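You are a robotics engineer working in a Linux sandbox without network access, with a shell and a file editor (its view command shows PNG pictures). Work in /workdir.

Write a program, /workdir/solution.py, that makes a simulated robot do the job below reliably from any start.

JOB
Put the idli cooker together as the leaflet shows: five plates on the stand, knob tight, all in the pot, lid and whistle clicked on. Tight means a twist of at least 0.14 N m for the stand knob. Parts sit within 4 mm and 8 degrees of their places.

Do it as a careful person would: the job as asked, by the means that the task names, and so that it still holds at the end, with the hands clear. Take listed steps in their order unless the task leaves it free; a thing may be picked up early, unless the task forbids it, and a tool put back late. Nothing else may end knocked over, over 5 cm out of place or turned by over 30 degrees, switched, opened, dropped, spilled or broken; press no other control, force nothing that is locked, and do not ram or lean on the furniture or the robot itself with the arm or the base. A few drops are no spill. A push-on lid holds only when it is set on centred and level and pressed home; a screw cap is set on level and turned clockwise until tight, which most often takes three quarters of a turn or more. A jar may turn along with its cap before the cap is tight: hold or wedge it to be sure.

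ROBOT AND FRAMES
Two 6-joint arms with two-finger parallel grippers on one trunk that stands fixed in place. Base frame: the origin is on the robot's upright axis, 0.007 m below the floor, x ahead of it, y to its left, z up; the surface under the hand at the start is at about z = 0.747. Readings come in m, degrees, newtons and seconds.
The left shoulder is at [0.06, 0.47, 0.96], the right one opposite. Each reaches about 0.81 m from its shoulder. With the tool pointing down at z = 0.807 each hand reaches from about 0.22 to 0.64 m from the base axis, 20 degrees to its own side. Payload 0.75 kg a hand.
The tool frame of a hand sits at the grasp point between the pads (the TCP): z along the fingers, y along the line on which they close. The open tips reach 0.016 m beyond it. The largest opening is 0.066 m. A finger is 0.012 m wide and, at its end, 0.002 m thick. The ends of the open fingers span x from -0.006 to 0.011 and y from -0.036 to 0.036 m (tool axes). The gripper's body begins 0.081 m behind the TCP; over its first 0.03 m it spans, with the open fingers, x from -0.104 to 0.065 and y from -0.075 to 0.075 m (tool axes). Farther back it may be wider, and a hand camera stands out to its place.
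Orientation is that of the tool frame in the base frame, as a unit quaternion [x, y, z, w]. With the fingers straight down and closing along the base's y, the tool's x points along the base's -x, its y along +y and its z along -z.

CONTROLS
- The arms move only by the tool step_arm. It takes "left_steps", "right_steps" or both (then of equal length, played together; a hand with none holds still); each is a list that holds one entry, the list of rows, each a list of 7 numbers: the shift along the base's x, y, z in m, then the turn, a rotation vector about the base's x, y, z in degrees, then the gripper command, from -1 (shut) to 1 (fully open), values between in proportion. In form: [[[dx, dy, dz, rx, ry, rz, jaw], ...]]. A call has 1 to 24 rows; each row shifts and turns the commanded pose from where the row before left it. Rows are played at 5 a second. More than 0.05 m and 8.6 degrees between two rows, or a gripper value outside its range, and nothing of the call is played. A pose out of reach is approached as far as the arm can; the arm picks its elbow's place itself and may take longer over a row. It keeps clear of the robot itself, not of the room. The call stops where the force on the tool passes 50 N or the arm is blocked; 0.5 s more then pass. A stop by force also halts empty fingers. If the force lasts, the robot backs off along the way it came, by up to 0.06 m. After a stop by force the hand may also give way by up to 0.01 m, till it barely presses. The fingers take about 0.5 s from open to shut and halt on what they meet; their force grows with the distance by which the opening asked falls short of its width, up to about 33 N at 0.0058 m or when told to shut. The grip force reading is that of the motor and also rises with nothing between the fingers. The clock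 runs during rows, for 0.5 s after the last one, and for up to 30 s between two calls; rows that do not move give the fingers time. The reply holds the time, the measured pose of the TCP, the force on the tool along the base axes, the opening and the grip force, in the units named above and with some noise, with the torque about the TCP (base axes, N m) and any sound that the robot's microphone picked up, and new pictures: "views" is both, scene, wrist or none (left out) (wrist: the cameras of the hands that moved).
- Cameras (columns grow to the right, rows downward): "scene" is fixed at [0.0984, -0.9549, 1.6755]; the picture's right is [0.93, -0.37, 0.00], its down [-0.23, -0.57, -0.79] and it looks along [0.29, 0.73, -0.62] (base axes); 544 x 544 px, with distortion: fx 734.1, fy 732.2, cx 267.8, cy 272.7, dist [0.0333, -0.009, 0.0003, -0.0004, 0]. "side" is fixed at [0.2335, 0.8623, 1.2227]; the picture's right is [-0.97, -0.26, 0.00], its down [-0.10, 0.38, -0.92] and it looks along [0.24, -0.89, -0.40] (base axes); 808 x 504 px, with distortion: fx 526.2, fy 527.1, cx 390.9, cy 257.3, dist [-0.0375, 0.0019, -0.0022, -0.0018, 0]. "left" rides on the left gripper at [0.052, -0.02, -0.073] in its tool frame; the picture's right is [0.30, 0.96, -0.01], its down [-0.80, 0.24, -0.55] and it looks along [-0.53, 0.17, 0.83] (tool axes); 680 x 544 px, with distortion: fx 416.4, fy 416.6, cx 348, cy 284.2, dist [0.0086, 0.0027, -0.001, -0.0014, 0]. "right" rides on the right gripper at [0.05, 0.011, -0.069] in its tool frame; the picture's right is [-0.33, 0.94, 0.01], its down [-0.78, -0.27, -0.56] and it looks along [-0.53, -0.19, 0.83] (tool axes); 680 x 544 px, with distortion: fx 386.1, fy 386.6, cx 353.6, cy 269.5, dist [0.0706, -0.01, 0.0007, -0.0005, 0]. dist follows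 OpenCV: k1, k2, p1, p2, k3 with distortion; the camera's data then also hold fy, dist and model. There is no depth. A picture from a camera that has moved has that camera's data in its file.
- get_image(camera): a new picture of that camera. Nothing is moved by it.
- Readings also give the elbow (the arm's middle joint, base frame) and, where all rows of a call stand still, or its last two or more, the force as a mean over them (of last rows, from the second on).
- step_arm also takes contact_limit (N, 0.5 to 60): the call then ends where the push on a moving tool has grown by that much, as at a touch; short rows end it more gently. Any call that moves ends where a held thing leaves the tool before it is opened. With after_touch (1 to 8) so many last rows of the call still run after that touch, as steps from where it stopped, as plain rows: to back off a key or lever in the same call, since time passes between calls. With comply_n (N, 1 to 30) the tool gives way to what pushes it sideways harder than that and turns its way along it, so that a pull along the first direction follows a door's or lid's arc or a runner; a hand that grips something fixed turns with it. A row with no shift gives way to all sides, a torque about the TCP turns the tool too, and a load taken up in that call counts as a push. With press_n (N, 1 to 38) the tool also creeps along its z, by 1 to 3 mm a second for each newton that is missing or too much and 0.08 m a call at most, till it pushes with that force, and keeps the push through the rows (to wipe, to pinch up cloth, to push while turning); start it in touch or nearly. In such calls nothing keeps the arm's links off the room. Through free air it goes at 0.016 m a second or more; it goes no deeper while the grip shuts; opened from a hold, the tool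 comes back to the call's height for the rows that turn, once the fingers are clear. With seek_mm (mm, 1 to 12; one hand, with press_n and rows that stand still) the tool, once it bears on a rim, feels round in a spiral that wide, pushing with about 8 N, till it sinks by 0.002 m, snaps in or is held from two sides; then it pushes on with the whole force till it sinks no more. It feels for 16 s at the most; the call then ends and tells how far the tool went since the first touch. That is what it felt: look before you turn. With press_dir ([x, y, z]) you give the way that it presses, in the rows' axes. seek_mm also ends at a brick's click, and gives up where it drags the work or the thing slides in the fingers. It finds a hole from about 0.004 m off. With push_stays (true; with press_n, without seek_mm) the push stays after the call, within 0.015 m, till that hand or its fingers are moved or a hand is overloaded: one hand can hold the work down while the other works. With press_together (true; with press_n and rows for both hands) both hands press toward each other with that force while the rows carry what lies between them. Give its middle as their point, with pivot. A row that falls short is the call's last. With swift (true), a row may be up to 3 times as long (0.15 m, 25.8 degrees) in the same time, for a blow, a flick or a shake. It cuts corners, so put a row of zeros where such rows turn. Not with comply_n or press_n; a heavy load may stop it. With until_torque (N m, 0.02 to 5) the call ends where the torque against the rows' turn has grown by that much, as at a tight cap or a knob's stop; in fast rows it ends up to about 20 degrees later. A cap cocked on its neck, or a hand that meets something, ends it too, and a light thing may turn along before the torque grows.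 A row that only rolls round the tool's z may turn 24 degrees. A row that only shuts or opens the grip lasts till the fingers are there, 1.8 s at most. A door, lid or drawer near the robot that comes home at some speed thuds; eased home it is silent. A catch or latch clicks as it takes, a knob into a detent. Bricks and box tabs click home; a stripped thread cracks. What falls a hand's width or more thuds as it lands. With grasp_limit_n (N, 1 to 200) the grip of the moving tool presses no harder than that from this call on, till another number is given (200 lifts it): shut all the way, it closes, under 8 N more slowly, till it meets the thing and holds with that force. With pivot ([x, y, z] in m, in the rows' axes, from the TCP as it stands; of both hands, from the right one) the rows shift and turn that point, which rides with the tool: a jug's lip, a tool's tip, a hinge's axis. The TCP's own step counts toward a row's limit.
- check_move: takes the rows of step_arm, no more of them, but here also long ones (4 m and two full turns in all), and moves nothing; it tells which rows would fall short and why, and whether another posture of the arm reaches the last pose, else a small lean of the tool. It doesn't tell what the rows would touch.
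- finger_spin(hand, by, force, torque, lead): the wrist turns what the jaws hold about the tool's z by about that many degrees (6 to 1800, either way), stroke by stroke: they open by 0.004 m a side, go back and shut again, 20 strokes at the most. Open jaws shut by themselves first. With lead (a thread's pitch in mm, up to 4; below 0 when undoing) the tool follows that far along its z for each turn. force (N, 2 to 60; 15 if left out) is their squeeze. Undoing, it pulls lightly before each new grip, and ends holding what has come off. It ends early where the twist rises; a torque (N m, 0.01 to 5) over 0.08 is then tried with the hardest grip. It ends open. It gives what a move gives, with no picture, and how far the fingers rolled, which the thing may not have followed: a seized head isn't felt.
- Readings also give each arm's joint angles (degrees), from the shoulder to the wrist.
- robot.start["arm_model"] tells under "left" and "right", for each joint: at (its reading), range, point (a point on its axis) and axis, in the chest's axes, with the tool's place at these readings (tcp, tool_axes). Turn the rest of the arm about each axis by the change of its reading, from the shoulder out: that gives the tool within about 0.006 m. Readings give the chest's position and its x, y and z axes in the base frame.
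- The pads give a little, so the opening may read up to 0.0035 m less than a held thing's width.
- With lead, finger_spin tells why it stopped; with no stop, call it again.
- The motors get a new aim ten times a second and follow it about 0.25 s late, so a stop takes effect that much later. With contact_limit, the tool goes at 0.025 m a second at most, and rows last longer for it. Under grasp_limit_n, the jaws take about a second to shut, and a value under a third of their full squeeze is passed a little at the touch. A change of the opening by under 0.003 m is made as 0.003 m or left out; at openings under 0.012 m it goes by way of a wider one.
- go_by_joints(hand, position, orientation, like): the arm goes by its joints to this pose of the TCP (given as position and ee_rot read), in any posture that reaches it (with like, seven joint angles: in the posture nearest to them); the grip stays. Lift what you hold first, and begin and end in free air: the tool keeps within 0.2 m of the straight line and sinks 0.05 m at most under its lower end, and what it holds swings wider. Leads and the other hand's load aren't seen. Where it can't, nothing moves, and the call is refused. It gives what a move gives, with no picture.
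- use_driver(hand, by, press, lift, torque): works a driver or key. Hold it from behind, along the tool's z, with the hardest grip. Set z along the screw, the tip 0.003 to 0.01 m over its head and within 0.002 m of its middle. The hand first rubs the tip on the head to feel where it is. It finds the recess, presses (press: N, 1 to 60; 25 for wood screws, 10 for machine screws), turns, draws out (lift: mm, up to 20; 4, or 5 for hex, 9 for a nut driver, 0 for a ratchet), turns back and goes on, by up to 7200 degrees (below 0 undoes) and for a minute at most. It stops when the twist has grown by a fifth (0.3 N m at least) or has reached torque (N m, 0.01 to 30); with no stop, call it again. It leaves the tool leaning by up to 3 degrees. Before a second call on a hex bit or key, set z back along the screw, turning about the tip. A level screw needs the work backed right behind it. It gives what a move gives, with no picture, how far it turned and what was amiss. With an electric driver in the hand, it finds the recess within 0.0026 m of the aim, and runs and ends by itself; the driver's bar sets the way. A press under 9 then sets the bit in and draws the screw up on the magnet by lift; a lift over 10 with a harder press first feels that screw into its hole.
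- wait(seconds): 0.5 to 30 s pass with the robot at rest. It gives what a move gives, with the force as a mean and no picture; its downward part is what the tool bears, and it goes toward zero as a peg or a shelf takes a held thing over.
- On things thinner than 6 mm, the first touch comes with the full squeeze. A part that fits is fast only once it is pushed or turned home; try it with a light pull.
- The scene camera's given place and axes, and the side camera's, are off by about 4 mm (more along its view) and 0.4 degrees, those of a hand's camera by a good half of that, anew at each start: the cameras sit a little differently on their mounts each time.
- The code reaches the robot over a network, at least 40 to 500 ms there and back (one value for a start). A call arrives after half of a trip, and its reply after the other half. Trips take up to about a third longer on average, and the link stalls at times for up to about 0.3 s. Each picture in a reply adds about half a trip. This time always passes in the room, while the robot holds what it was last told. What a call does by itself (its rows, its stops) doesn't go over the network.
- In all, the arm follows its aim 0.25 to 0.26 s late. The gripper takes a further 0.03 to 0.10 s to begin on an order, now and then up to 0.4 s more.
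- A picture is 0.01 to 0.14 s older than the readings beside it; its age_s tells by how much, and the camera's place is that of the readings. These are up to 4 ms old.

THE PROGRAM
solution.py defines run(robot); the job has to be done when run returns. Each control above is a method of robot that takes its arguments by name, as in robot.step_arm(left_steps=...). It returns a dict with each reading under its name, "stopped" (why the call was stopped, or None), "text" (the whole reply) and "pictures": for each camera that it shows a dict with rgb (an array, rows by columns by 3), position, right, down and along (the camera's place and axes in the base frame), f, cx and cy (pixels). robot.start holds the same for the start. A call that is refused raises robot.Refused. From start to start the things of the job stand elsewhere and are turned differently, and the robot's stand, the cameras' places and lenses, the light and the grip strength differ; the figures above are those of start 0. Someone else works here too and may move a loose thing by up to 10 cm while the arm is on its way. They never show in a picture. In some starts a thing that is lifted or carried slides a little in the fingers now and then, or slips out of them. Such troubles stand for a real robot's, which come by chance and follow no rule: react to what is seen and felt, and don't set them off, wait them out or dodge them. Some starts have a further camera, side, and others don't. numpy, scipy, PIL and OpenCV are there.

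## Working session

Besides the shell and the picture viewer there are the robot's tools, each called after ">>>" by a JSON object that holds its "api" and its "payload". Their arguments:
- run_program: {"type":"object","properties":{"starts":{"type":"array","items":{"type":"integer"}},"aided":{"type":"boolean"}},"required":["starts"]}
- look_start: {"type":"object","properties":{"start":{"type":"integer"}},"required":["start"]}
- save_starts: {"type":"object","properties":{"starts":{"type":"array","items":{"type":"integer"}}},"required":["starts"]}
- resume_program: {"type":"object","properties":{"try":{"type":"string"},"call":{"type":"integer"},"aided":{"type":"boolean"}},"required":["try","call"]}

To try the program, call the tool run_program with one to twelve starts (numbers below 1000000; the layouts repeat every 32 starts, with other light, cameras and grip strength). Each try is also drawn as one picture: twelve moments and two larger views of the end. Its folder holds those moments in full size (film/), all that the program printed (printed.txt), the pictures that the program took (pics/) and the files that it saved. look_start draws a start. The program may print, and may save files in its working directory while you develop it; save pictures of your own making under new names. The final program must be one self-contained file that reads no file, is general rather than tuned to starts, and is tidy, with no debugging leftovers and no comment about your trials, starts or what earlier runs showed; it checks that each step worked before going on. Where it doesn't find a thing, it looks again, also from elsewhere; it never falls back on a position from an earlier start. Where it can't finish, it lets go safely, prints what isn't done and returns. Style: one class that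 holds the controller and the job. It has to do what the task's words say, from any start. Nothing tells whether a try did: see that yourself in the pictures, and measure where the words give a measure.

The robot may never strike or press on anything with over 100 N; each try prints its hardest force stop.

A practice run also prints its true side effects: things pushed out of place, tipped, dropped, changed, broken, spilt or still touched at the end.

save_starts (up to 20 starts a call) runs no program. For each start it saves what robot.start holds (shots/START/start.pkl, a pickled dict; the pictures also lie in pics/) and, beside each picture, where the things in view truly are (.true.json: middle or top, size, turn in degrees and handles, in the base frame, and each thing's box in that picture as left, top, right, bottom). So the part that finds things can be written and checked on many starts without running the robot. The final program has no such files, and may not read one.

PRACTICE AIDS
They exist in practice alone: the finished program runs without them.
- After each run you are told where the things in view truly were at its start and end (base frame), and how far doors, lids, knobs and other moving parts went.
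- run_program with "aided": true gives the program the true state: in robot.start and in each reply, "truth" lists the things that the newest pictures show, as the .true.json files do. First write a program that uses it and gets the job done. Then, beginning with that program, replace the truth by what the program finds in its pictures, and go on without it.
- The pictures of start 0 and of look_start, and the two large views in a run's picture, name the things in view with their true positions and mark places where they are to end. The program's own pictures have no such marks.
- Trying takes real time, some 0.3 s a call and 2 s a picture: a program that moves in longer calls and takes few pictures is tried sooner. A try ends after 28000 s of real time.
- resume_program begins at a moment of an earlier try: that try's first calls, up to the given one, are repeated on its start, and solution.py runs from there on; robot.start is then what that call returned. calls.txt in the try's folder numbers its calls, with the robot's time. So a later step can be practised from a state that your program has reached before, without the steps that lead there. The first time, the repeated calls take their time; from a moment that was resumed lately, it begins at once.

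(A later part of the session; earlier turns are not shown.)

```bash
cd /workdir && ls -la . src dev runs && cat src/p0_head.py src/p1_geo.py
```

```text
.:
total 76
drwxr-xr-x  9 agent agent  4096 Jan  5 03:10 .
drwxr-xr-x 22 root  root   4096 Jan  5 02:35 ..
drwxr-xr-x  2 agent agent  4096 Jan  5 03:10 __pycache__
drwxr-xr-x  2 agent agent  4096 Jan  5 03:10 dev
drwxr-xr-x  2 agent agent  4096 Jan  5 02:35 pics
drwxr-xr-x 12 agent agent  4096 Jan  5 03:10 runs
drwxr-xr-x 42 agent agent  4096 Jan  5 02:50 shots
-rw-r--r--  1 agent agent 37843 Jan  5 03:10 solution.py
drwxr-xr-x  2 agent agent  4096 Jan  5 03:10 src
drwxr-xr-x  3 agent agent  4096 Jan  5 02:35 start0

dev:
total 6212
drwxr-xr-x 2 agent agent    4096 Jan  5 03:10 .
drwxr-xr-x 9 agent agent    4096 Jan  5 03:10 ..
-rw-r--r-- 1 agent agent     531 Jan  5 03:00 a1.py
-rw-r--r-- 1 agent agent     890 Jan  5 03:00 a2.py
-rw-r--r-- 1 agent agent    2486 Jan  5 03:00 a3.py
-rw-r--r-- 1 agent agent     556 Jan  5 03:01 a4.py
-rw-r--r-- 1 agent agent    2310 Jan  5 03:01 a5.py
-rw-r--r-- 1 agent agent    1142 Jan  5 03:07 b1.py
-rw-r--r-- 1 agent agent    2112 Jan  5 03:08 b2.py
-rw-r--r-- 1 agent agent     639 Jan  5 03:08 b3.py
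-rw-r--r-- 1 agent agent     915 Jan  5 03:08 b4.py
-rw-r--r-- 1 agent agent 1828887 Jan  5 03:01 ba.pkl
-rw-r--r-- 1 agent agent 1745876 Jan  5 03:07 ba2.pkl
-rw-r--r-- 1 agent agent    1511 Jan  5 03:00 common.py
-rw-r--r-- 1 agent agent    3988 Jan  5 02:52 core0.py
-rw-r--r-- 1 agent agent    1678 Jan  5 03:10 devbase.py
-rw-r--r-- 1 agent agent    1605 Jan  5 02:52 e1.py
-rw-r--r-- 1 agent agent    1934 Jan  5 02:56 e2.py
-rw-r--r-- 1 agent agent     869 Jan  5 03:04 e3.py
-rw-r--r-- 1 agent agent    2546 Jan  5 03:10 e4.py
-rw-r--r-- 1 agent agent     585 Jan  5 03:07 lib.py
-rw-r--r-- 1 agent agent 1696702 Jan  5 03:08 m0.png
-rw-r--r-- 1 agent agent  991333 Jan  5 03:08 m1.png
-rwxr-xr-x 1 agent agent     133 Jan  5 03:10 mk.sh
-rw-r--r-- 1 agent agent    2243 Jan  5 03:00 vis0.py

runs:
total 48
drwxr-xr-x 12 agent agent 4096 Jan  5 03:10 .
drwxr-xr-x  9 agent agent 4096 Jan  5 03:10 ..
drwxr-xr-x  4 agent agent 4096 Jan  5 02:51 003_start0
drwxr-xr-x  4 agent agent 4096 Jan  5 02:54 004_start0
drwxr-xr-x  4 agent agent 4096 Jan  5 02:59 005_start0
drwxr-xr-x  4 agent agent 4096 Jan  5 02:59 005_start12
drwxr-xr-x  4 agent agent 4096 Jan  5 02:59 005_start17
drwxr-xr-x  4 agent agent 4096 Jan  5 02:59 005_start25
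drwxr-xr-x  4 agent agent 4096 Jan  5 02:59 005_start30
drwxr-xr-x  4 agent agent 4096 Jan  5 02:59 005_start4
drwxr-xr-x  4 agent agent 4096 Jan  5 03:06 006_start0
drwxr-xr-x  4 agent agent 4096 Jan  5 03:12 007_start19

src:
total 48
drwxr-xr-x 2 agent agent  4096 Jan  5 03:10 .
drwxr-xr-x 9 agent agent  4096 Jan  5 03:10 ..
-rw-r--r-- 1 agent agent  2417 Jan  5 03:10 p0_head.py
-rw-r--r-- 1 agent agent  7383 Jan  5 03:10 p1_geo.py
-rw-r--r-- 1 agent agent  7205 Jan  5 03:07 p2_vis.py
-rw-r--r-- 1 agent agent  3283 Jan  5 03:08 p3_cal.py
-rw-r--r-- 1 agent agent 13331 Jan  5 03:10 p4_ctl.py
"""Puts the idli cooker together: five plates on the stand, knob tight, all in the pot,
lid and whistle clicked on."""
from itertools import product
from types import SimpleNamespace as Record

import cv2
import numpy as np
from numpy.linalg import inv, norm
from scipy.spatial import cKDTree
from scipy.spatial.transform import Rotation

MM, DEG = 1e-3, np.pi / 180

# The robot
JOINTS = [0, 1, 3, 4, 5, 6]
LINK_MASSES = np.array([0, 0.8, 0.32, 0.41, 0.12, 0.65])
FRICTION = np.array([0.2, 1.1, 0.33, 0.15, 0.25, 0.15]) * DEG    # how far a moving joint trails
FAULT_SPREAD = np.r_[
    np.array([3, 2, 3.5]) * MM, np.array([.25, .25, .25]) * DEG,  # camera on its bracket
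    np.array([4, 4, 3]) * MM, np.array([.25, .25, .25]) * DEG,    # shoulder on the trunk
    np.array([.5, .5, .5, 1.2, 2.2, 2.2]) * DEG,                  # joints' zeros
    np.full(12, .15) * DEG,                                       # once-a-turn errors
    np.array([.01, .03, .06, .15, .15, .01]) * DEG]               # give per N m
SIGHTING_NOISE = np.r_[np.full(3, 0.15 * MM), np.full(3, 0.06 * DEG)]
PIXEL_NOISE = 0.2
FULL_OPENING = 66 * MM
TOOL_DOWN = np.diag([-1.0, 1.0, -1.0])
FINGERTIP = np.array([3.3, 0, 15.5]) * MM
HAND_BOXES = np.array([                                           # x, y and z ranges in the tool frame
    [[-42, 28], [-70, 70], [-115, -83]], [[-42, 28], [-40, 40], [-235, -115]],
    [[-118, -42], [-26, 26], [-145, -93]], [[28, 64], [-32, 32], [-98, -72]]]) * MM

# The parts at their nominal size, each with its origin in the middle of its foot
FACE, HUB_TOP = 10.5 * MM, 30.3 * MM
HOLES = np.array([[r * MM * np.cos(a * DEG), r * MM * np.sin(a * DEG), FACE]
                  for a, row in ((120, (32.7, 41.8, 50.9)), (240, (32.7, 41.8, 50.9)), (0, (32.7, 50.9)))
                  for r in row] + [[0, 0, HUB_TOP - 1.35 * MM]])
HOLE_SIZES = np.r_[np.full(8, 1.1), 2.2] * MM
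LEANS = np.arange(-15, 16, 5) * DEG
BULK = {                                                          # cylinders: x, y, radius, foot, top
    "plate": [(0, 0, 64.5, 0, 15), (0, 0, 8, 10, 30.3)],
    "stand": [(0, 0, 50.5, 0, 4), (0, 0, 9, 0, 18), (0, 0, 3.5, 0, 133)],
    "knob": [(0, 0, 13.5, 0, 22)],
    "whistle": [(0, 0, 9, 0, 21)],
    "lid": [(0, 0, 77, 0, 14), (0, 0, 50, 0, 21), (0, 0, 12.5, 20, 38), (0, 0, 4, 20, 50)],
    "pot": [(0, 0, 72.5, 0, 151)] + [(x, y, 16, 110, 135) for x in (-85, 85) for y in (-15, 15)]}


# ---------------------------------------------------------------- geometry

def rot(vec):
    """Rotation matrices of rotation vectors (radians)."""
    vec = np.asarray(vec, float)
    return Rotation.from_rotvec(vec.reshape(-1, 3)).as_matrix().reshape(vec.shape[:-1] + (3, 3))


def rotvec(mat):
    return Rotation.from_matrix(mat).as_rotvec()


def frame(pos=(0, 0, 0), mat=np.eye(3)):
    """4 x 4 poses from positions and rotation matrices."""
    pos, mat = np.asarray(pos, float), np.asarray(mat, float)
    out = np.zeros(np.broadcast_shapes(pos.shape[:-1], mat.shape[:-2]) + (4, 4))
    out[..., :3, :3], out[..., :3, 3], out[..., 3, 3] = mat, pos, 1
    return out


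def upright(pos, yaw=0.0):
    return frame(pos, rot([0, 0, yaw]))


def apply(pose, points):
    return np.asarray(points, float) @ pose[:3, :3].T + pose[:3, 3]


def nudged(pose, step):
    """The pose shifted by step[:3] and turned in place by step[3:]."""
    step = np.asarray(step, float)
    return frame(pose[..., :3, 3] + step[..., :3], rot(step[..., 3:]) @ pose[..., :3, :3])


def raised(pose, height):
    return frame([0, 0, height]) @ pose


def gap(a, b):
    """The step that takes pose b to pose a."""
    turn = rotvec(a[..., :3, :3] @ np.swapaxes(b[..., :3, :3], -1, -2))
    return np.concatenate([a[..., :3, 3] - b[..., :3, 3], turn], -1)


def wrap(angle, period=2 * np.pi):
    return (angle + period / 2) % period - period / 2


def yaw_of(pose):
    return np.arctan2(pose[1, 0] - pose[0, 1], pose[0, 0] + pose[1, 1])


def tilt_of(pose):
    return np.arccos(np.clip(pose[2, 2], -1, 1))


def apart(a, b):
    """Level distance between two poses."""
    return norm(a[:2, 3] - b[:2, 3])


def circle(radius, height, count):
    a = np.arange(count) * 2 * np.pi / count
    return np.c_[radius * np.cos(a), radius * np.sin(a), np.full(count, height)]


# -------------------------------------------------------------- kinematics

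def read_arm(start, hand):
    """The arm's chain in the base frame."""
    model = start["arm_model"][hand]
    chest = frame(start["chest position"], np.array(start["chest axes"]).T)
    axes = np.array(model["axis"])[JOINTS] @ chest[:3, :3].T
    tool = frame(model["tcp"], rot(rotvec(np.array(model["tool_axes"]).T)))
    points = apply(chest, np.array(model["point"])[JOINTS])
    return Record(name=hand, at=np.radians(model["at"])[JOINTS], points=points,
                  limits=np.radians(model["range"])[JOINTS], shoulder=points[1],
                  axes=axes / norm(axes, axis=1)[:, None], tool=chest @ tool)


def chain(arm, q):
    """Tool poses, and each joint's point and axis, for joint angles q."""
    q = np.asarray(q, float)
    turns = rot((q - arm.at)[..., None] * arm.axes)
    links = frame(arm.points - (turns @ arm.points[..., None])[..., 0], turns)
    for i in range(1, 6):
        links[..., i, :, :] = links[..., i - 1, :, :] @ links[..., i, :, :]
    points = (links[..., :3, :3] @ arm.points[..., None])[..., 0] + links[..., :3, 3]
    axes = (links[..., :3, :3] @ arm.axes[..., None])[..., 0]
    return links[..., 5, :, :] @ arm.tool, points, axes


def jacobian(arm, q):
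    tool, points, axes = chain(arm, q)
    return np.vstack([np.cross(axes, tool[:3, 3] - points).T, axes.T])


def gravity_torques(arm, q):
    """Rough torques of the links' own weight on the joints."""
    tool, points, axes = chain(arm, q)
    ends = np.concatenate([points[..., 1:, :], tool[..., None, :3, 3]], -2)
    weights = 9.81 * LINK_MASSES
    beyond = np.triu(np.ones((6, 6))) * weights
    moments = beyond @ ((points + ends) / 2) - beyond.sum(1)[:, None] * points
    return (axes * np.cross(moments, [0, 0, -1])).sum(-1)


def true_tool(arm, q, faults):
    """Where the tool truly is at readings q, given the arm's faults (see FAULT_SPREAD)."""
    angles = (q + faults[..., 12:18] + faults[..., 18:24] * np.sin(q)
              + faults[..., 24:30] * np.cos(q) + faults[..., 30:36] * gravity_torques(arm, q))
    seat = nudged(frame(arm.shoulder), faults[..., 6:12]) @ frame(-arm.shoulder)
    return seat @ chain(arm, angles)[0]


def solve_joints(arm, tool):
    """Joint angles (elbow up, wrist bent down) for tool poses; stretched where too far."""
    side = arm.axes[0, 2]
    upper = norm(arm.points[2] - arm.points[1])
    fore = norm(arm.points[4] - arm.points[2])
    wrist = tool[..., :3, 3] - norm(arm.tool[:3, 3] - arm.points[4]) * tool[..., :3, 2] - arm.shoulder
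    heading = np.arctan2(wrist[..., 1], wrist[..., 0])
    span = norm(wrist, axis=-1)
    rise = np.arcsin(wrist[..., 2] / span)
    at_shoulder = np.arccos(np.clip((upper**2 + span**2 - fore**2) / (2 * upper * span), -1, 1))
    bend = np.arccos(np.clip((span**2 - upper**2 - fore**2) / (2 * upper * fore), -1, 1))
    pitch = bend - rise - at_shoulder
    forearm = rot(heading[..., None] * [0, 0, 1]) @ rot(pitch[..., None] * [0, 1, 0])
    m = np.swapaxes(forearm, -1, -2) @ tool[..., :3, :3]
    crank = np.arccos((arm.points[2] - arm.points[1])[2] / upper) - arm.at[1]
    q = np.stack([side * heading, np.pi / 2 - rise - at_shoulder - crank, bend + crank,
                  side * np.arctan2(m[..., 1, 2], -m[..., 2, 2]), np.arccos(np.clip(m[..., 0, 2], -1, 1)),
                  side * np.arctan2(m[..., 0, 1], -m[..., 0, 0])], -1)
    return q


def joints_for(arm, tool):
    """The readings at which the tool truly stands at these poses."""
    q = solve_joints(arm, tool)
    for _ in range(3):
        q = solve_joints(arm, chain(arm, q)[0] @ inv(true_tool(arm, q, arm.faults)) @ tool)
    return q


def leeway(arm, q):
    """How far postures are from a joint's limit, a straight elbow or a straight wrist."""
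    limits = np.minimum(q - arm.limits[:, 0], arm.limits[:, 1] - q).min(-1) - 5 * DEG
    return np.minimum.reduce([limits, q[..., 2] - 27 * DEG, q[..., 4] - 14 * DEG, 100 * DEG - abs(q[..., 3])])


def hand_axes(heading, tilt):
    """Fingers down, leaning by tilt toward the heading, and closing across it."""
    heading, tilt = np.asarray(heading)[..., None], np.asarray(tilt)[..., None]
    return rot(heading * [0, 0, 1]) @ rot(tilt * [0, -1, 0]) @ TOOL_DOWN


def finger_corners(opening, side):
    """Cross-sections of a finger from its tip up, in the tool frame."""
    sections = [(16, -2.5, 9.5, 3), (4, -8, 13, 8), (-10, -14, 18, 14), (-28, -22, 24, 22),
                (-45, -28, 29, 30), (-65, -24, 24, 34)]
    return np.array([[x * MM, side * (opening / 2 + y * MM), z * MM]
                     for z, low, high, thick in sections for x in (low, (low + high) / 2, high) for y in (0, thick)])


def hand_points(opening):
    """Points that fill the fingers and the hand, in the tool frame."""
    boxes = [list(product(*(np.linspace(a, b, 2 + int((b - a) / 0.028)) for a, b in box))) for box in HAND_BOXES]
    return np.vstack([finger_corners(opening, -1), finger_corners(opening, 1), *boxes])


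def glide(start, end, extra_turn=0.0, spacing=0.01):
    """Poses along a straight line that turn about the vertical and blend their lean."""
    turn = yaw_of(end @ inv(start)) + extra_turn
    lean = rotvec((rot([0, 0, turn]) @ start[:3, :3]).T @ end[:3, :3])
    shift = end[:3, 3] - start[:3, 3]
    t = np.linspace(0, 1, 2 + int(max(norm(shift), 0.15 * (abs(turn) + norm(lean))) / spacing))[:, None]
    return frame(start[:3, 3] + t * shift, rot(t * [0, 0, turn]) @ start[:3, :3] @ rot(t * lean))
```

```bash
cd /workdir && cat src/p2_vis.py src/p3_cal.py
```

```text
# ------------------------------------------------------------------ vision

def to_pixels(view, points):
    """Pixels of points given in the camera's frame."""
    depth = np.maximum(points[..., 2], 1e-3)
    x, y = points[..., 0] / depth, points[..., 1] / depth
    r = np.minimum(x * x + y * y, 3)
    k1, k2, p1, p2, k3 = view.dist
    radial = 1 + r * (k1 + r * (k2 + r * k3))
    a, b = np.clip(x, -2, 2), np.clip(y, -2, 2)
    return np.stack([x * radial + 2 * p1 * a * b + p2 * (r + 2 * a * a),
                     y * radial + p1 * (r + 2 * b * b) + 2 * p2 * a * b], -1) * view.focal + view.centre


def project(view, points):
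    return to_pixels(view, apply(inv(view.pose), points))


def on_level(view, pixels, height):
    """Where the rays through the pixels meet the level plane at that height."""
    lens = np.array([[view.focal[0], 0, view.centre[0]], [0, view.focal[1], view.centre[1]], [0, 0, 1]])
    flat = cv2.undistortPoints(np.array(pixels, float).reshape(-1, 1, 2), lens, view.dist).reshape(-1, 2)
    rays = np.c_[flat, np.ones(len(flat))] @ view.pose[:3, :3].T
    return view.pose[:3, 3] + rays * ((height - view.pose[2, 3]) / np.minimum(rays[:, 2], -1e-3))[:, None]


def dark_spots(rgb):
    """Column, row and size of each small dark spot on a lighter ground."""
    grey = rgb.astype(np.float32).mean(2)
    logs = np.log(grey + 12)
    sizes = (1.2, 1.7, 2.4, 3.4, 4.8, 6.8, 9.6)
    layers = []
    for size in sizes:
        soft = cv2.GaussianBlur(logs, (0, 0), size)
        xx, yy = cv2.Sobel(soft, -1, 2, 0, ksize=1), cv2.Sobel(soft, -1, 0, 2, ksize=1)
        xy = cv2.Sobel(soft, -1, 1, 1, ksize=3) / 4
        layers.append(size * size * ((xx + yy) / 2 - np.hypot((xx - yy) / 2, xy)))
    layers = np.array(layers)
    best = layers.max(0)
    spots = []
    for y, x in zip(*np.nonzero((best == cv2.dilate(best, np.ones((5, 5)))) & (best > 0.045))):
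        size = sizes[layers[:, y, x].argmax()]
        r = int(size * 2.2 + 1.5)
        if not (r <= x < grey.shape[1] - r and r <= y < grey.shape[0] - r):
            continue
        patch = grey[y - r:y + r + 1, x - r:x + r + 1]
        dy, dx = np.mgrid[-r:r + 1, -r:r + 1]
        reach = np.hypot(dx, dy)
        around = patch[(reach > r - 1) & (reach <= r + 0.3)]
        low, high = patch[reach <= size + 0.5].min(), np.median(around)
        if high < max(30, low + 5) or around.min() < low + 0.45 * (high - low):
            continue
        weight = np.clip((high - patch) / (high - low) - 0.3, 0, 0.5) * (reach <= r)
        spots.append([x + np.average(dx, weights=weight), y + np.average(dy, weights=weight), size])
    return np.array(spots).reshape(-1, 3)


def fit_pose(view, pose, points, pixels, normals, guess, spread, scale, soft=0.6, rounds=5):
    """Robustly moves a pose till its model points meet the pixels along the normals.

    Gives the pose, the misses in pixels and the information matrix of the fit."""
    steps = np.vstack([np.zeros(6), np.eye(6) * 1e-6])
    back = inv(view.pose)
    for _ in range(rounds + 1):
        local = back @ nudged(pose, steps)
        seen = to_pixels(view, scale * points @ np.swapaxes(local[:, :3, :3], 1, 2) + local[:, None, :3, 3])
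        misses = ((seen - pixels) * normals).sum(-1)
        slopes = (misses[1:] - misses[0]) / 1e-6
        weighted = slopes / (1 + (misses[0] / soft) ** 2) / PIXEL_NOISE**2
        info, last = weighted @ slopes.T, pose
        pull = weighted @ misses[0] + gap(pose, guess) / spread**2
        pose = nudged(pose, -np.linalg.solve(info + np.diag(spread**-2.0), pull))
    return last, misses[0], info


def match_holes(view, guess, scale, spread, slack=3.5 * MM):
    """Fits a plate to the dark spots near where its holes should be."""
    pose, found = guess, None
    if not len(view.spots):
        return None
    for reach in (slack, 2.5 * MM, 1.2 * MM):
        places = apply(pose, scale * HOLES)
        density = view.focal[0] / np.maximum(apply(inv(view.pose), places)[:, 2], 0.02)
        miss = norm(project(view, places)[:, None] - view.spots[:, :2], axis=2)
        size = np.maximum(HOLE_SIZES * density, 1.2)[:, None]
        miss[(view.spots[:, 2] > 2.1 * size) | (view.spots[:, 2] < 0.35 * size)] = np.inf
        hit = np.nonzero(miss.min(1) < np.maximum(reach * density, 1.5))[0]
        if len(hit) < 4:
            return None
        pixels = view.spots[miss.argmin(1)[hit], :2]
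        marks = np.repeat(HOLES[hit], 2, 0), np.repeat(pixels, 2, 0), np.tile(np.eye(2), (len(hit), 1))
        pose, misses, info = fit_pose(view, pose, *marks, guess, spread, scale, soft=reach * density.mean() / 2)
        good = norm(misses.reshape(-1, 2), axis=1) < np.maximum(0.7, 0.35 * MM * density[hit])
        found = Record(pose=pose, info=info, holes=hit[good], marks=marks, miss=np.sqrt(np.mean(misses**2)))
    return found


def find_plates(view, floor, scale):
    """All plates in a picture, starting from their rows of three holes."""
    if len(view.spots) < 6:
        return []
    spots = on_level(view, view.spots[:, :2], floor + FACE)
    spots = spots[(norm(spots - view.pose[:3, 3], axis=1) < 0.5) & (spots[:, 0] < 0.8), :2]
    if len(spots) < 6:
        return []
    tree, guesses = cKDTree(spots), []
    for i, j in tree.query_pairs(24 * MM):
        middle, along = (spots[i] + spots[j]) / 2, spots[j] - spots[i]
        if norm(along) < 14 * MM or tree.query(middle)[0] > 1.3 * MM:
            continue
        for out in (along, -along):
            centre = middle - out * 41.8 / 18.2
            for row in (120 * DEG, 240 * DEG):
                pose = upright([*centre, floor], np.arctan2(out[1], out[0]) - row)
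                size = norm(along) / (18.2 * MM)
                near, which = tree.query(apply(pose, size * HOLES[:8])[:, :2])
                if len(set(which[near < 14 * MM])) >= 5:
                    eye = view.pose[:3, 3]
                    pose[:3, 3] = eye + (pose[:3, 3] + [0, 0, FACE] - eye) * scale / size - [0, 0, FACE]
                    guesses.append((np.minimum(near, 10 * MM).sum(), pose, np.r_[out, 0] / norm(out)))
    spread = np.r_[np.full(3, 0.03), np.full(3, 0.25)]
    plates = []
    for _, pose, along in sorted(guesses, key=lambda g: g[0])[:40]:
        if any(apart(pose, p.pose) < 0.1 and len(p.holes) >= 8 for p in plates):
            continue
        across, pivot = np.cross([0, 0, 1], along), pose[:3, 3] + [0, 0, FACE] + along * 41.8 * MM * scale
        leans = np.array([a * along + b * across for a in LEANS for b in LEANS])
        tries = frame(pivot, rot(leans)) @ frame(-pivot) @ pose
        local = inv(view.pose) @ tries
        pixels = to_pixels(view, scale * HOLES @ np.swapaxes(local[:, :3, :3], 1, 2) + local[:, None, :3, 3])
        near = cKDTree(view.spots[:, :2]).query(pixels)[0]
        plate = match_holes(view, tries[np.minimum(near, 8).sum(1).argmin()], scale, spread)
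        if plate and len(plate.holes) >= 7 and tilt_of(plate.pose) < 30 * DEG:
            plates.append(plate)
    kept = []
    for plate in sorted(plates, key=lambda p: p.miss - len(p.holes)):
        if all(apart(plate.pose, other.pose) > 0.06 for other in kept):
            kept.append(plate)
    return kept


# ------------------------------------------------------------- calibration

def whitener(info, floor):
    """Square root of an information matrix after adding independent noise."""
    capped = np.linalg.solve(np.eye(6) + info * floor**2, info)
    values, vectors = np.linalg.eigh((capped + capped.T) / 2)
    return np.sqrt(np.maximum(values, 0))[:, None] * vectors.T


def calibrate(arms, sightings, scale, board):
    """Adjusts the arms' faults, the parts' size, the board's height and the places where
    things were sighted so that all sightings agree. Gives the size and the height."""
    places = list({id(s.place): s.place for s in sightings}.values())
    index = {id(p): i for i, p in enumerate(places)}
    count = len(FAULT_SPREAD)
    first = len(arms) * count + 2
    steps = np.vstack([np.zeros(count + 1), np.eye(count + 1) * 1e-6])
    for soft in (30, 10, 4, 3, 3):
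        size = first + 6 * len(places)
        normal, pull = np.zeros((size, size)), np.zeros(size)

        def add(columns, slopes, miss, robust=True):
            weight = 1 / (1 + miss @ miss / soft**2) if robust else 1
            normal[np.ix_(columns, columns)] += weight * slopes.T @ slopes
            pull[columns] += weight * slopes.T @ miss

        add([0, 1], np.diag([1 / 0.03, 1 / 0.02]), np.array([(scale - 1) / 0.03, 0]), False)
        for number, arm in enumerate(arms):
            own = 2 + number * count + np.arange(count)
            add(own, np.diag(1 / FAULT_SPREAD), arm.faults / FAULT_SPREAD, False)
            seen = [s for s in sightings if s.arm is arm]
            if not seen:
                continue
            faults = (arm.faults + steps[:, 1:])[:, None]
            relative = np.array([s.relative for s in seen])
            relative = frame(relative[:, :3, 3] * (scale + steps[:, :1, None]), relative[:, :3, :3])
            poses = (true_tool(arm, np.array([s.q for s in seen]), faults)
                     @ nudged(np.array([s.mount for s in seen]), faults[..., :6]) @ relative)
            target = np.broadcast_to([s.place.pose for s in seen], poses.shape)
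            misses = gap(poses.reshape(-1, 4, 4), target.reshape(-1, 4, 4)).reshape(len(steps), -1, 6)
            for k, s in enumerate(seen):
                slopes = np.c_[(misses[1:, k] - misses[0, k]).T / 1e-6, -np.eye(6)]
                s.miss = s.weight @ misses[0, k]
                add(np.r_[0, own, first + 6 * index[id(s.place)] + np.arange(6)], s.weight @ slopes, s.miss)
        for i, place in enumerate(places):
            own = first + 6 * i + np.arange(6)
            add(own, np.eye(6) * 3, np.zeros(6))
            if place.level:
                add(own[3:5], np.eye(2) / (0.1 * DEG), np.array([-place.pose[1, 2], place.pose[0, 2]]) / (0.1 * DEG))
            if place.on_board:
                add([1, own[2]], np.array([[-1, 1]]) / (0.2 * MM), np.array([place.pose[2, 3] - board]) / (0.2 * MM))
        change = -np.linalg.solve(normal, pull)
        scale, board = scale + change[0], board + change[1]
        for number, arm in enumerate(arms):
            arm.faults = arm.faults + change[2 + number * count:][:count]
        for i, place in enumerate(places):
            place.pose = nudged(place.pose, change[first + 6 * i:][:6])
    return scale, board
```

```bash
cd /workdir && cat src/p4_ctl.py; cat dev/devbase.py dev/e4.py dev/mk.sh dev/common.py dev/lib.py
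```

```text
class IdliCooker:
    """Controls the two arms and does the job."""

    def __init__(self, robot):
        self.robot = robot
        self.left, self.right = self.arms = [read_arm(robot.start, hand) for hand in ("left", "right")]
        self.scale, self.board = 1.0, 0.755
        self.things, self.sightings, self.views, self.sounds = [], [], [], []
        for arm in self.arms:
            arm.faults, arm.slack = np.zeros(len(FAULT_SPREAD)), np.zeros(6)
            arm.jaw, arm.held = 1.0, None
        self.read(robot.start)
        for arm in self.arms:
            arm.aim = arm.q.copy()
            self.view_of(arm, robot.start)

    # ------------------------------------------------------------ readings

    def call(self, control, **arguments):
        reply = getattr(self.robot, control)(**arguments)
        self.read(reply)
        return reply

    def read(self, reply):
        self.sounds += [str(value) for key, value in reply.items() if "sound" in key or "heard" in key]
        for arm in self.arms:
            if arm.name + "_position" in reply:
                arm.q = np.radians(reply[arm.name + "_joint angles"])[JOINTS]
                arm.reading = frame(reply[arm.name + "_position"],
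                                    Rotation.from_quat(reply[arm.name + "_ee_rot"]).as_matrix())
                arm.opening = reply[arm.name + "_width"]

    def tool(self, arm):
        """Where the tool truly is."""
        return true_tool(arm, arm.q, arm.faults) @ inv(chain(arm, arm.q)[0]) @ arm.reading

    def other(self, arm):
        return self.right if arm is self.left else self.left

    def view_of(self, arm, reply):
        """A hand camera's picture with all that is needed to measure in it."""
        picture = reply["pictures"][arm.name]
        axes = np.array([picture["right"], picture["down"], picture["along"]]).T
        camera = frame(picture["position"], rot(rotvec(axes)))
        arm.mount = inv(arm.reading) @ camera
        view = Record(arm=arm, q=arm.q.copy(), mount=inv(chain(arm, arm.q)[0]) @ camera,
                      rgb=np.ascontiguousarray(picture["rgb"], np.uint8),
                      focal=np.array([picture["f"], picture.get("fy", picture["f"])]),
                      centre=np.array([picture["cx"], picture["cy"]]),
                      dist=np.array(picture.get("dist", np.zeros(5)), float))
        view.spots = dark_spots(view.rgb)
        view.clear = np.ones(view.rgb.shape[:2], np.uint8)
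        view.pose = nudged(arm.mount, arm.faults[:6])
        for side in (-1, 1):
            outline = cv2.convexHull(project(view, finger_corners(arm.opening, side)[:30]).astype(np.int32))
            cv2.fillConvexPoly(view.clear, outline, 0)
        view.clear = cv2.erode(view.clear, np.ones((9, 9), np.uint8))
        return self.placed(view)

    def placed(self, view):
        """The view with its camera where the newest calibration puts it."""
        view.pose = true_tool(view.arm, view.q, view.arm.faults) @ nudged(view.mount, view.arm.faults[:6])
        return view

    def look(self, arm):
        still = [[[0.0] * 6 + [arm.jaw]]]
        return self.view_of(arm, self.call("step_arm", views="wrist", **{arm.name + "_steps": still}))

    # -------------------------------------------------------------- motion

    def play(self, arm, aims, **options):
        """Sends the joints' aims as rows. Tells whether all of them were played."""
        for first in range(0, len(aims), 24):
            part = aims[first:first + 24]
            poses = chain(arm, np.vstack([arm.aim, part]))[0]
            rows = np.c_[gap(poses[1:], poses[:-1]) / [1, 1, 1, DEG, DEG, DEG], np.full(len(part), arm.jaw)]
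            before = arm.q
            reply = self.call("step_arm", **{arm.name + "_steps": [rows.tolist()]}, **options)
            arm.slack = np.clip(arm.slack + part[-1] - arm.aim - (arm.q - before), -FRICTION, FRICTION)
            arm.aim = part[-1]
            if reply["stopped"] or any("out of reach" in key for key in reply):
                arm.aim = arm.q + arm.slack
                return False
        return True

    def follow(self, arm, path, speed, **options):
        """Moves the joints along a path (changes from where they are), leading them by their friction."""
        tips = chain(arm, arm.q + path)[0]
        steps = gap(tips[1:], tips[:-1])
        effort = np.maximum.reduce([norm(steps[:, :3], axis=1) / (0.2 * speed), norm(steps[:, 3:], axis=1) / (6 * DEG),
                                    abs(np.diff(path, axis=0)).max(1) / (8 * DEG)])
        progress = np.r_[0, np.cumsum(effort)]
        count = int(np.ceil(progress[-1] + min(progress[-1], 3) + 1e-9))
        paces = np.minimum(np.minimum(np.arange(1, count + 1), np.arange(count, 0, -1)), 4)
        times = np.cumsum(paces) / paces.sum() * progress[-1]
        lead, last, aims = arm.slack.copy(), np.zeros(6), [arm.aim]
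        for change in np.array([np.interp(times, progress, column) for column in path.T]).T:
            moving = abs(change - last) > 0.03 * DEG
            lead[moving] = (FRICTION * np.sign(change - last))[moving]
            last[moving] = change[moving]
            aim = arm.aim + change + lead - arm.slack
            step = gap(*chain(arm, [aim, aims[-1]])[0])
            pieces = 1 + int(max(norm(step[:3]) / 0.047, norm(step[3:]) / (8.2 * DEG)))
            aims += list(np.linspace(aims[-1], aim, pieces + 1)[1:])
        return self.play(arm, np.array(aims[1:]), **options)

    def trace(self, arm, poses, speed, **options):
        q = joints_for(arm, poses)
        return self.follow(arm, q - q[0], speed, **options)

    def straight(self, arm, goal, speed=0.08, **options):
        return self.trace(arm, glide(self.tool(arm), goal), speed, **options)

    def settle(self, arm, goal, within=0.6 * MM, tries=10):
        """Corrects the pose in small steps till the tool rests at the goal."""
        for _ in range(tries):
            miss = gap(goal, self.tool(arm))
            if norm(miss[:2]) < within and abs(miss[2]) < 1.7 * within and norm(miss[3:]) < within * 15:
                return True
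            self.follow(arm, np.array([np.zeros(6), 0.8 * np.linalg.solve(jacobian(arm, arm.q), miss)]), 0.04)
        return False

    def set_opening(self, arm, opening, **options):
        arm.jaw = float(np.clip(2 * opening / FULL_OPENING - 1, -1, 1))
        self.play(arm, np.tile(arm.aim, (3, 1)), **options)

    def cylinders(self, things):
        """The things' bulk as rows of x, y, radius, foot and top in the base frame."""
        rows = []
        for thing in things:
            pose = thing.place.pose
            for x, y, radius, foot, top in np.array(BULK[thing.kind]) * MM * self.scale:
                ends = apply(pose, [[x, y, foot], [x, y, top]])
                lean = radius * np.sin(tilt_of(pose))
                rows.append([*ends.mean(0)[:2], radius + norm(ends[1, :2] - ends[0, :2]) / 2,
                             ends[:, 2].min() - lean, ends[:, 2].max() + lean])
        return np.array(rows).reshape(-1, 5)

    def load_points(self, arm):
        """Points on the outside of what the hand carries, in the tool frame."""
        if not arm.held:
            return np.zeros((0, 3))
        points = []
        for thing, seat in [(arm.held, np.eye(4))] + arm.held.parts:
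            for x, y, radius, foot, top in np.array(BULK[thing.kind]) * MM * self.scale:
                for z in np.linspace(foot, top, 2 + int((top - foot) / 0.04)):
                    points.append(apply(arm.grip @ seat, circle(radius, z, 6 + int(radius / 0.003)) + [x, y, 0]))
        return np.vstack(points)

    def room(self, arm, poses, points, ignore=()):
        """Least distance of points that ride with the tool from all else, for each pose."""
        cloud = points @ np.swapaxes(poses[..., :3, :3], -1, -2) + poses[..., None, :3, 3]
        riding = [arm.held] + [part for part, _ in arm.held.parts] if arm.held else []
        least = np.full(cloud.shape[:-1], 1.0)
        for x, y, radius, _, top in self.cylinders(t for t in self.things
                                                   if not any(t is u for u in (*ignore, *riding))):
            out, up = np.hypot(cloud[..., 0] - x, cloud[..., 1] - y) - radius, cloud[..., 2] - top
            least = np.minimum(least, np.where(np.minimum(out, up) > 0, np.hypot(out, up), np.maximum(out, up)))
        least = np.minimum(least, self.back + 0.5 * (cloud[..., 2] - self.board) - cloud[..., 0])
        other = self.other(arm)
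        joints = chain(other, other.q)[1]
        limbs = np.vstack([apply(self.tool(other), hand_points(other.opening)), np.linspace(joints[2], joints[4], 10)])
        from_other = cKDTree(limbs).query(cloud[..., ::3, :], distance_upper_bound=0.12)[0] - 0.04
        return np.minimum(least.min(-1), from_other.min(-1))

    def route(self, arm, goal, ignore=()):
        """Poses from here to the goal: up as far as needed, across, and down."""
        start = self.tool(arm)
        points = np.vstack([hand_points(arm.opening), self.load_points(arm)])
        ends = self.room(arm, np.array([start, goal]), points, ignore)
        best, best_room = None, -np.inf
        for height in max(start[2, 3], goal[2, 3]) + np.arange(0, 0.25, 0.025):
            tops = []
            for end in (start, goal):
                inward = np.r_[(arm.shoulder - end[:3, 3])[:2], 0]
                options = frame(np.linspace(0, 0.3, 21)[:, None] * inward) @ raised(end, height - end[2, 3])
                need = min(leeway(arm, joints_for(arm, end)), 3 * DEG) - 1e-6
                tops.append(options[np.argmax(leeway(arm, joints_for(arm, options)) >= need)])
            ways = [glide(*tops, turn) for turn in (0, 2 * np.pi, -2 * np.pi)]
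            ways.append(true_tool(arm, np.linspace(*joints_for(arm, np.array(tops)), 40), arm.faults))
            for way in ways:
                poses = np.concatenate([glide(start, tops[0]), way, glide(tops[1], goal)])
                q = joints_for(arm, poses)
                spare = leeway(arm, q)
                if spare.min() < min(0, spare[0], spare[-1]) - DEG or abs(np.diff(q, axis=0)).max() > 25 * DEG:
                    continue
                from_ends = norm(poses[:, None, :3, 3] - np.array([start, goal])[:, :3, 3], axis=2)
                wanted = np.minimum((np.minimum(ends, 0.02) - 2 * MM + 0.03 * from_ends).min(1), 0.02)
                lowest = (points @ poses[:, 2, :3].T).min(0) + poses[:, 2, 3]
                spare_room = min((self.room(arm, poses, points, ignore) - wanted).min(),
                                 lowest.min() + MM - min(lowest[0], lowest[-1], self.board + 0.01))
                if spare_room >= 0:
                    return poses
                if spare_room > best_room + MM:
                    best, best_room = poses, spare_room
        return best if best_room > -0.015 else None

    def travel(self, arm, goal, ignore=()):
        """Goes to the goal round what is in the way."""
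        for _ in range(3):
            poses = self.route(arm, goal, ignore)
            if poses is None:
                return False
            if self.trace(arm, poses, 0.1 if arm.held else 0.17):
                return True
        return False

    def park(self, arm):
        side = np.sign(arm.shoulder[1])
        goal = frame([0.34, 0.46 * side, 1.06], hand_axes(0.0, 0.0))
        if norm(gap(goal, self.tool(arm))[:3]) > 0.04:
            self.travel(arm, goal)

    def viewpoint(self, arm, target, distance, heading=None, tilt=0.0):
        """A free pose from which the hand's camera sees the target, near a wished heading and tilt."""
        if heading is None:
            heading = np.arctan2(*(target - arm.shoulder)[1::-1])
        turns, tilts, stretch = np.array(list(product(
            np.arange(-180, 180, 15) * DEG, np.arange(-30, 41, 10) * DEG, (1, 1.2, 1.45, 1.75)))).T
        camera = nudged(arm.mount, arm.faults[:6])
        axes = hand_axes(heading + turns, tilts)
        spot = apply(camera, np.outer(distance * stretch, [0, -0.27, 0.96]))
        poses = frame(target - (axes @ spot[..., None])[..., 0], axes)
        cost = abs(turns) + 1.5 * abs(tilts - tilt) + 2.5 * (stretch - 1)
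        cost[(leeway(arm, joints_for(arm, poses)) < 5 * DEG) | (poses[:, 2, 3] < self.board + 0.04)] = np.inf
        for i in np.argsort(cost)[:np.isfinite(cost).sum()]:
            if (self.room(arm, poses[i], hand_points(FULL_OPENING)) > 0.025
                    and not self.hidden((poses[i] @ camera)[:3, 3], target[None])[0]):
                return poses[i]
        return None

    def hidden(self, eye, points):
        """Which points the pot hides from the eye."""
        hide = np.zeros(len(points), bool)
        for x, y, radius, _, top in self.cylinders(t for t in self.things if t.kind == "pot")[:1]:
            rays = np.linspace(points, eye, 30)
            inside = (np.hypot(rays[..., 0] - x, rays[..., 1] - y) < radius + 0.01) & (rays[..., 2] < top)
            hide = inside.any(0) & ~inside[0]
        return hide

    def look_at(self, arm, target, distance, heading=None, tilt=0.0):
        pose = self.viewpoint(arm, np.asarray(target, float), distance, heading, tilt)
        return self.look(arm) if pose is not None and self.travel(arm, pose) else None


import pickle, traceback, time
class Dev(IdliCooker):
    def __init__(s, robot):
        s.LOG=[]; s.tag='start'; s.out=open('out.txt','w'); s.truth={}; s.now=0
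        np.set_printoptions(precision=1,suppress=True,linewidth=200)
        s.rec('start',{},robot.start)
        s.back=0.72
        super().__init__(robot)
    def say(s,*a): print('[%d t%.0f]'%(len(s.LOG)-1,s.now),*a,file=s.out); s.out.flush()
    def rec(s,name,kw,rep):
        d=dict(rep); d['pictures']={k:{a:(b if a!='rgb' else None) for a,b in v.items()} for k,v in rep.get('pictures',{}).items()}
        s.now=rep.get('time',s.now)
        if rep.get('truth'): s.truth=rep['truth']
        s.LOG.append(dict(name=name,kw=kw,rep=d,tag=s.tag))
        std=('stopped','text','time','truth','pictures','chest','arm_model')
        for k,v in rep.items():
            if not k.startswith(std+('left_','right_')) and 'joints allow' not in k: s.say('   !!',k,':',v)
        if rep.get('stopped'): s.say('   STOP',rep['stopped'])
    def call(s,control,**kw):
        rep=super().call(control,**kw); s.rec(control,kw,rep); return rep
    def view_of(s,arm,reply):
        v=super().view_of(arm,reply); v.k=len(s.LOG)-1
        s.LOG[-1].setdefault('state',{})[arm.name]=dict(pose=v.pose,faults=arm.faults.copy(),scale=s.scale,board=s.board,tool=s.tool(arm))
        return v
def run(robot):
    d=Dev(robot)
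    try: main(d)
    except Exception: d.say(traceback.format_exc()); print(traceback.format_exc()[-400:])
    finally: pickle.dump(d.LOG,open('log.pkl','wb')); d.out.close()
KIND={'idli plate':'plate','idli stand':'stand','stand knob':'knob','whistle':'whistle','idli pot lid':'lid','idli pot':'pot'}
def main(d):
    for t in d.truth:
        if t['name'] in KIND: d.things.append(Record(kind=KIND[t['name']],parts=[],place=Record(pose=upright([*t['centre'][:2],t['centre'][2]-t['size'][2]/2],np.radians(t['yaw'])))))
        if t['name']=='green board': d.board=t['foot_top_z'][1]
    plates=[t for t in d.things if t.kind=='plate']; get=lambda k:[t for t in d.things if t.kind==k][0]
    places=[]
    def note(v):
        if v is None: d.say('no view',d.tag); return
        n=0
        for p in find_plates(v,d.board,d.scale):
            if not (1 in p.holes and 4 in p.holes): continue
            pl=[x for x in places if apart(x.pose,p.pose)<0.06]
            if not pl: pl=[Record(pose=p.pose,level=True,on_board=True)]; places.append(pl[0])
            rel=inv(v.pose)@p.pose; rel[:3,3]/=d.scale; n+=1
            d.sightings.append(Record(arm=v.arm,q=v.q,mount=v.mount,relative=rel,place=pl[0],weight=whitener(p.info,SIGHTING_NOISE)))
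        if n: d.scale,d.board=calibrate(d.arms,d.sightings,d.scale,d.board)
        d.say(d.tag,v.arm.name,n,'%.4f %.4f'%(d.scale,d.board),np.degrees(v.q))
    L,R=d.left,d.right
    d.park(R)
    d.tag='over'
    for x,y in ((.36,.08),(.54,.12),(.54,.42),(.34,.44)): note(d.look_at(L,[x,y,d.board],0.33))
    d.tag='cal'
    plates.sort(key=lambda t:-t.place.pose[1,3])
    az=lambda A,p:np.arctan2(*(p-A.shoulder)[1::-1])
    for i,(h,t,r) in enumerate([(-130,0,.22),(-70,20,.2),(-20,-20,.25),(0,30,.2),(50,0,.17),(90,25,.24),(140,-20,.2),(150,10,.25)]):
        p=plates[i%5].place.pose[:3,3]; note(d.look_at(L,p,r,az(L,p)+h*DEG,t*DEG))
    def close(A,t):
        d.tag='close '+t.kind; p=t.place.pose[:3,3].copy()
        r={'plate':.16,'stand':.22,'knob':.15,'whistle':.15,'lid':.2,'pot':.2}[t.kind]
        if t.kind=='pot': p[2]+=0.15
        note(d.look_at(A,p,r)); note(d.look_at(A,p,r*.8,az(A,p)+40*DEG,20*DEG))
    rest=[]
    for t in d.things:
        if t.kind=='plate': continue
        (close(L,t) if t.place.pose[1,3]>0.02 else rest.append(t))
    d.park(L); d.tag='cal'
    for i,(h,t,r) in enumerate([(0,20,.25),(60,0,.25),(-60,0,.22),(0,0,.2)]):
        p=plates[4-i%2].place.pose[:3,3]; note(d.look_at(R,p,r,az(R,p)+h*DEG,t*DEG))
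    d.tag='over'
    for x,y,r in ((.35,-.02,.33),(.35,-.25,.33),(.57,-.22,.38),(.56,-.05,.38)): note(d.look_at(R,[x,y,d.board],r))
    d.tag='cal2'
    for i,(h,t,r) in enumerate([(-130,0,.25),(-70,20,.22),(70,-20,.25),(140,10,.25)]):
        p=get('lid').place.pose[:3,3]; note(d.look_at(R,p,r,az(R,p)+h*DEG,t*DEG))
    for t in rest: close(R,t)
#!/bin/bash
cat /workdir/src/p*.py /workdir/dev/devbase.py "$@" > /workdir/solution.py && python3 -m py_compile /workdir/solution.py
import json,glob,pickle,numpy as np,cv2,os
def truth(s):
    T=[]
    for c in ('scene','side','left','right'):
        f=f'/workdir/shots/{s}/pics/000_{c}.true.json'
        if os.path.exists(f):
            for t in json.load(open(f))['things']:
                if not any(u['name']==t['name'] and u.get('centre')==t.get('centre') for u in T): T.append(t)
    return T
def start(s): return pickle.load(open(f'/workdir/shots/{s}/start.pkl','rb'))
def mosaic(ims,cols,out,scale=1.0):
    h=max(i.shape[0] for i in ims); w=max(i.shape[1] for i in ims)
    rows=(len(ims)+cols-1)//cols
    M=np.zeros((rows*h,cols*w,3),np.uint8)
    for k,i in enumerate(ims):
        if i.ndim==2: i=np.dstack([i]*3)
        M[k//cols*h:k//cols*h+i.shape[0],k%cols*w:k%cols*w+i.shape[1]]=i
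    if scale!=1: M=cv2.resize(M,None,fx=scale,fy=scale,interpolation=cv2.INTER_AREA if scale<1 else cv2.INTER_CUBIC)
    cv2.imwrite(out,M[...,::-1])
def rd(f): return cv2.imread(f)[...,::-1].copy()
def pics(run,cam='*'): return sorted(glob.glob(f'/workdir/runs/{run}*/pics/*_{cam}.png'))
def load(run):
    d=glob.glob(f'/workdir/runs/{run}')[0]
    L=pickle.load(open(d+'/log.pkl','rb'))
    files={c:sorted(glob.glob(d+f'/pics/*_{c}.png'),key=lambda f:int(os.path.basename(f).split('_')[0])) for c in ('left','right','scene','side')}
    for e in L:
        for c,p in e['rep']['pictures'].items():
            p['file']=files[c].pop(0) if files[c] else None
    return L
def withrgb(p):
    p=dict(p); p['rgb']=rd(p['file']); return p
import os
os.environ['OMP_NUM_THREADS']='1'; os.environ['OPENBLAS_NUM_THREADS']='1'
from common import *
for _f in sorted(glob.glob('/workdir/src/p*.py')): exec(compile(open(_f).read(),_f,'exec'))
np.set_printoptions(linewidth=220,suppress=True,precision=2)
def mkview(p):
    rgb=p['rgb'] if p.get('rgb') is not None else rd(p['file'])
    T=frame(p['position'],rot(rotvec(np.array([p['right'],p['down'],p['along']]).T)))
    return Record(rgb=rgb,read=T,pose=T,focal=np.array([p['f'],p['fy']]),centre=np.array([p['cx'],p['cy']]),dist=np.array(p['dist'],float),spots=dark_spots(rgb))
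```

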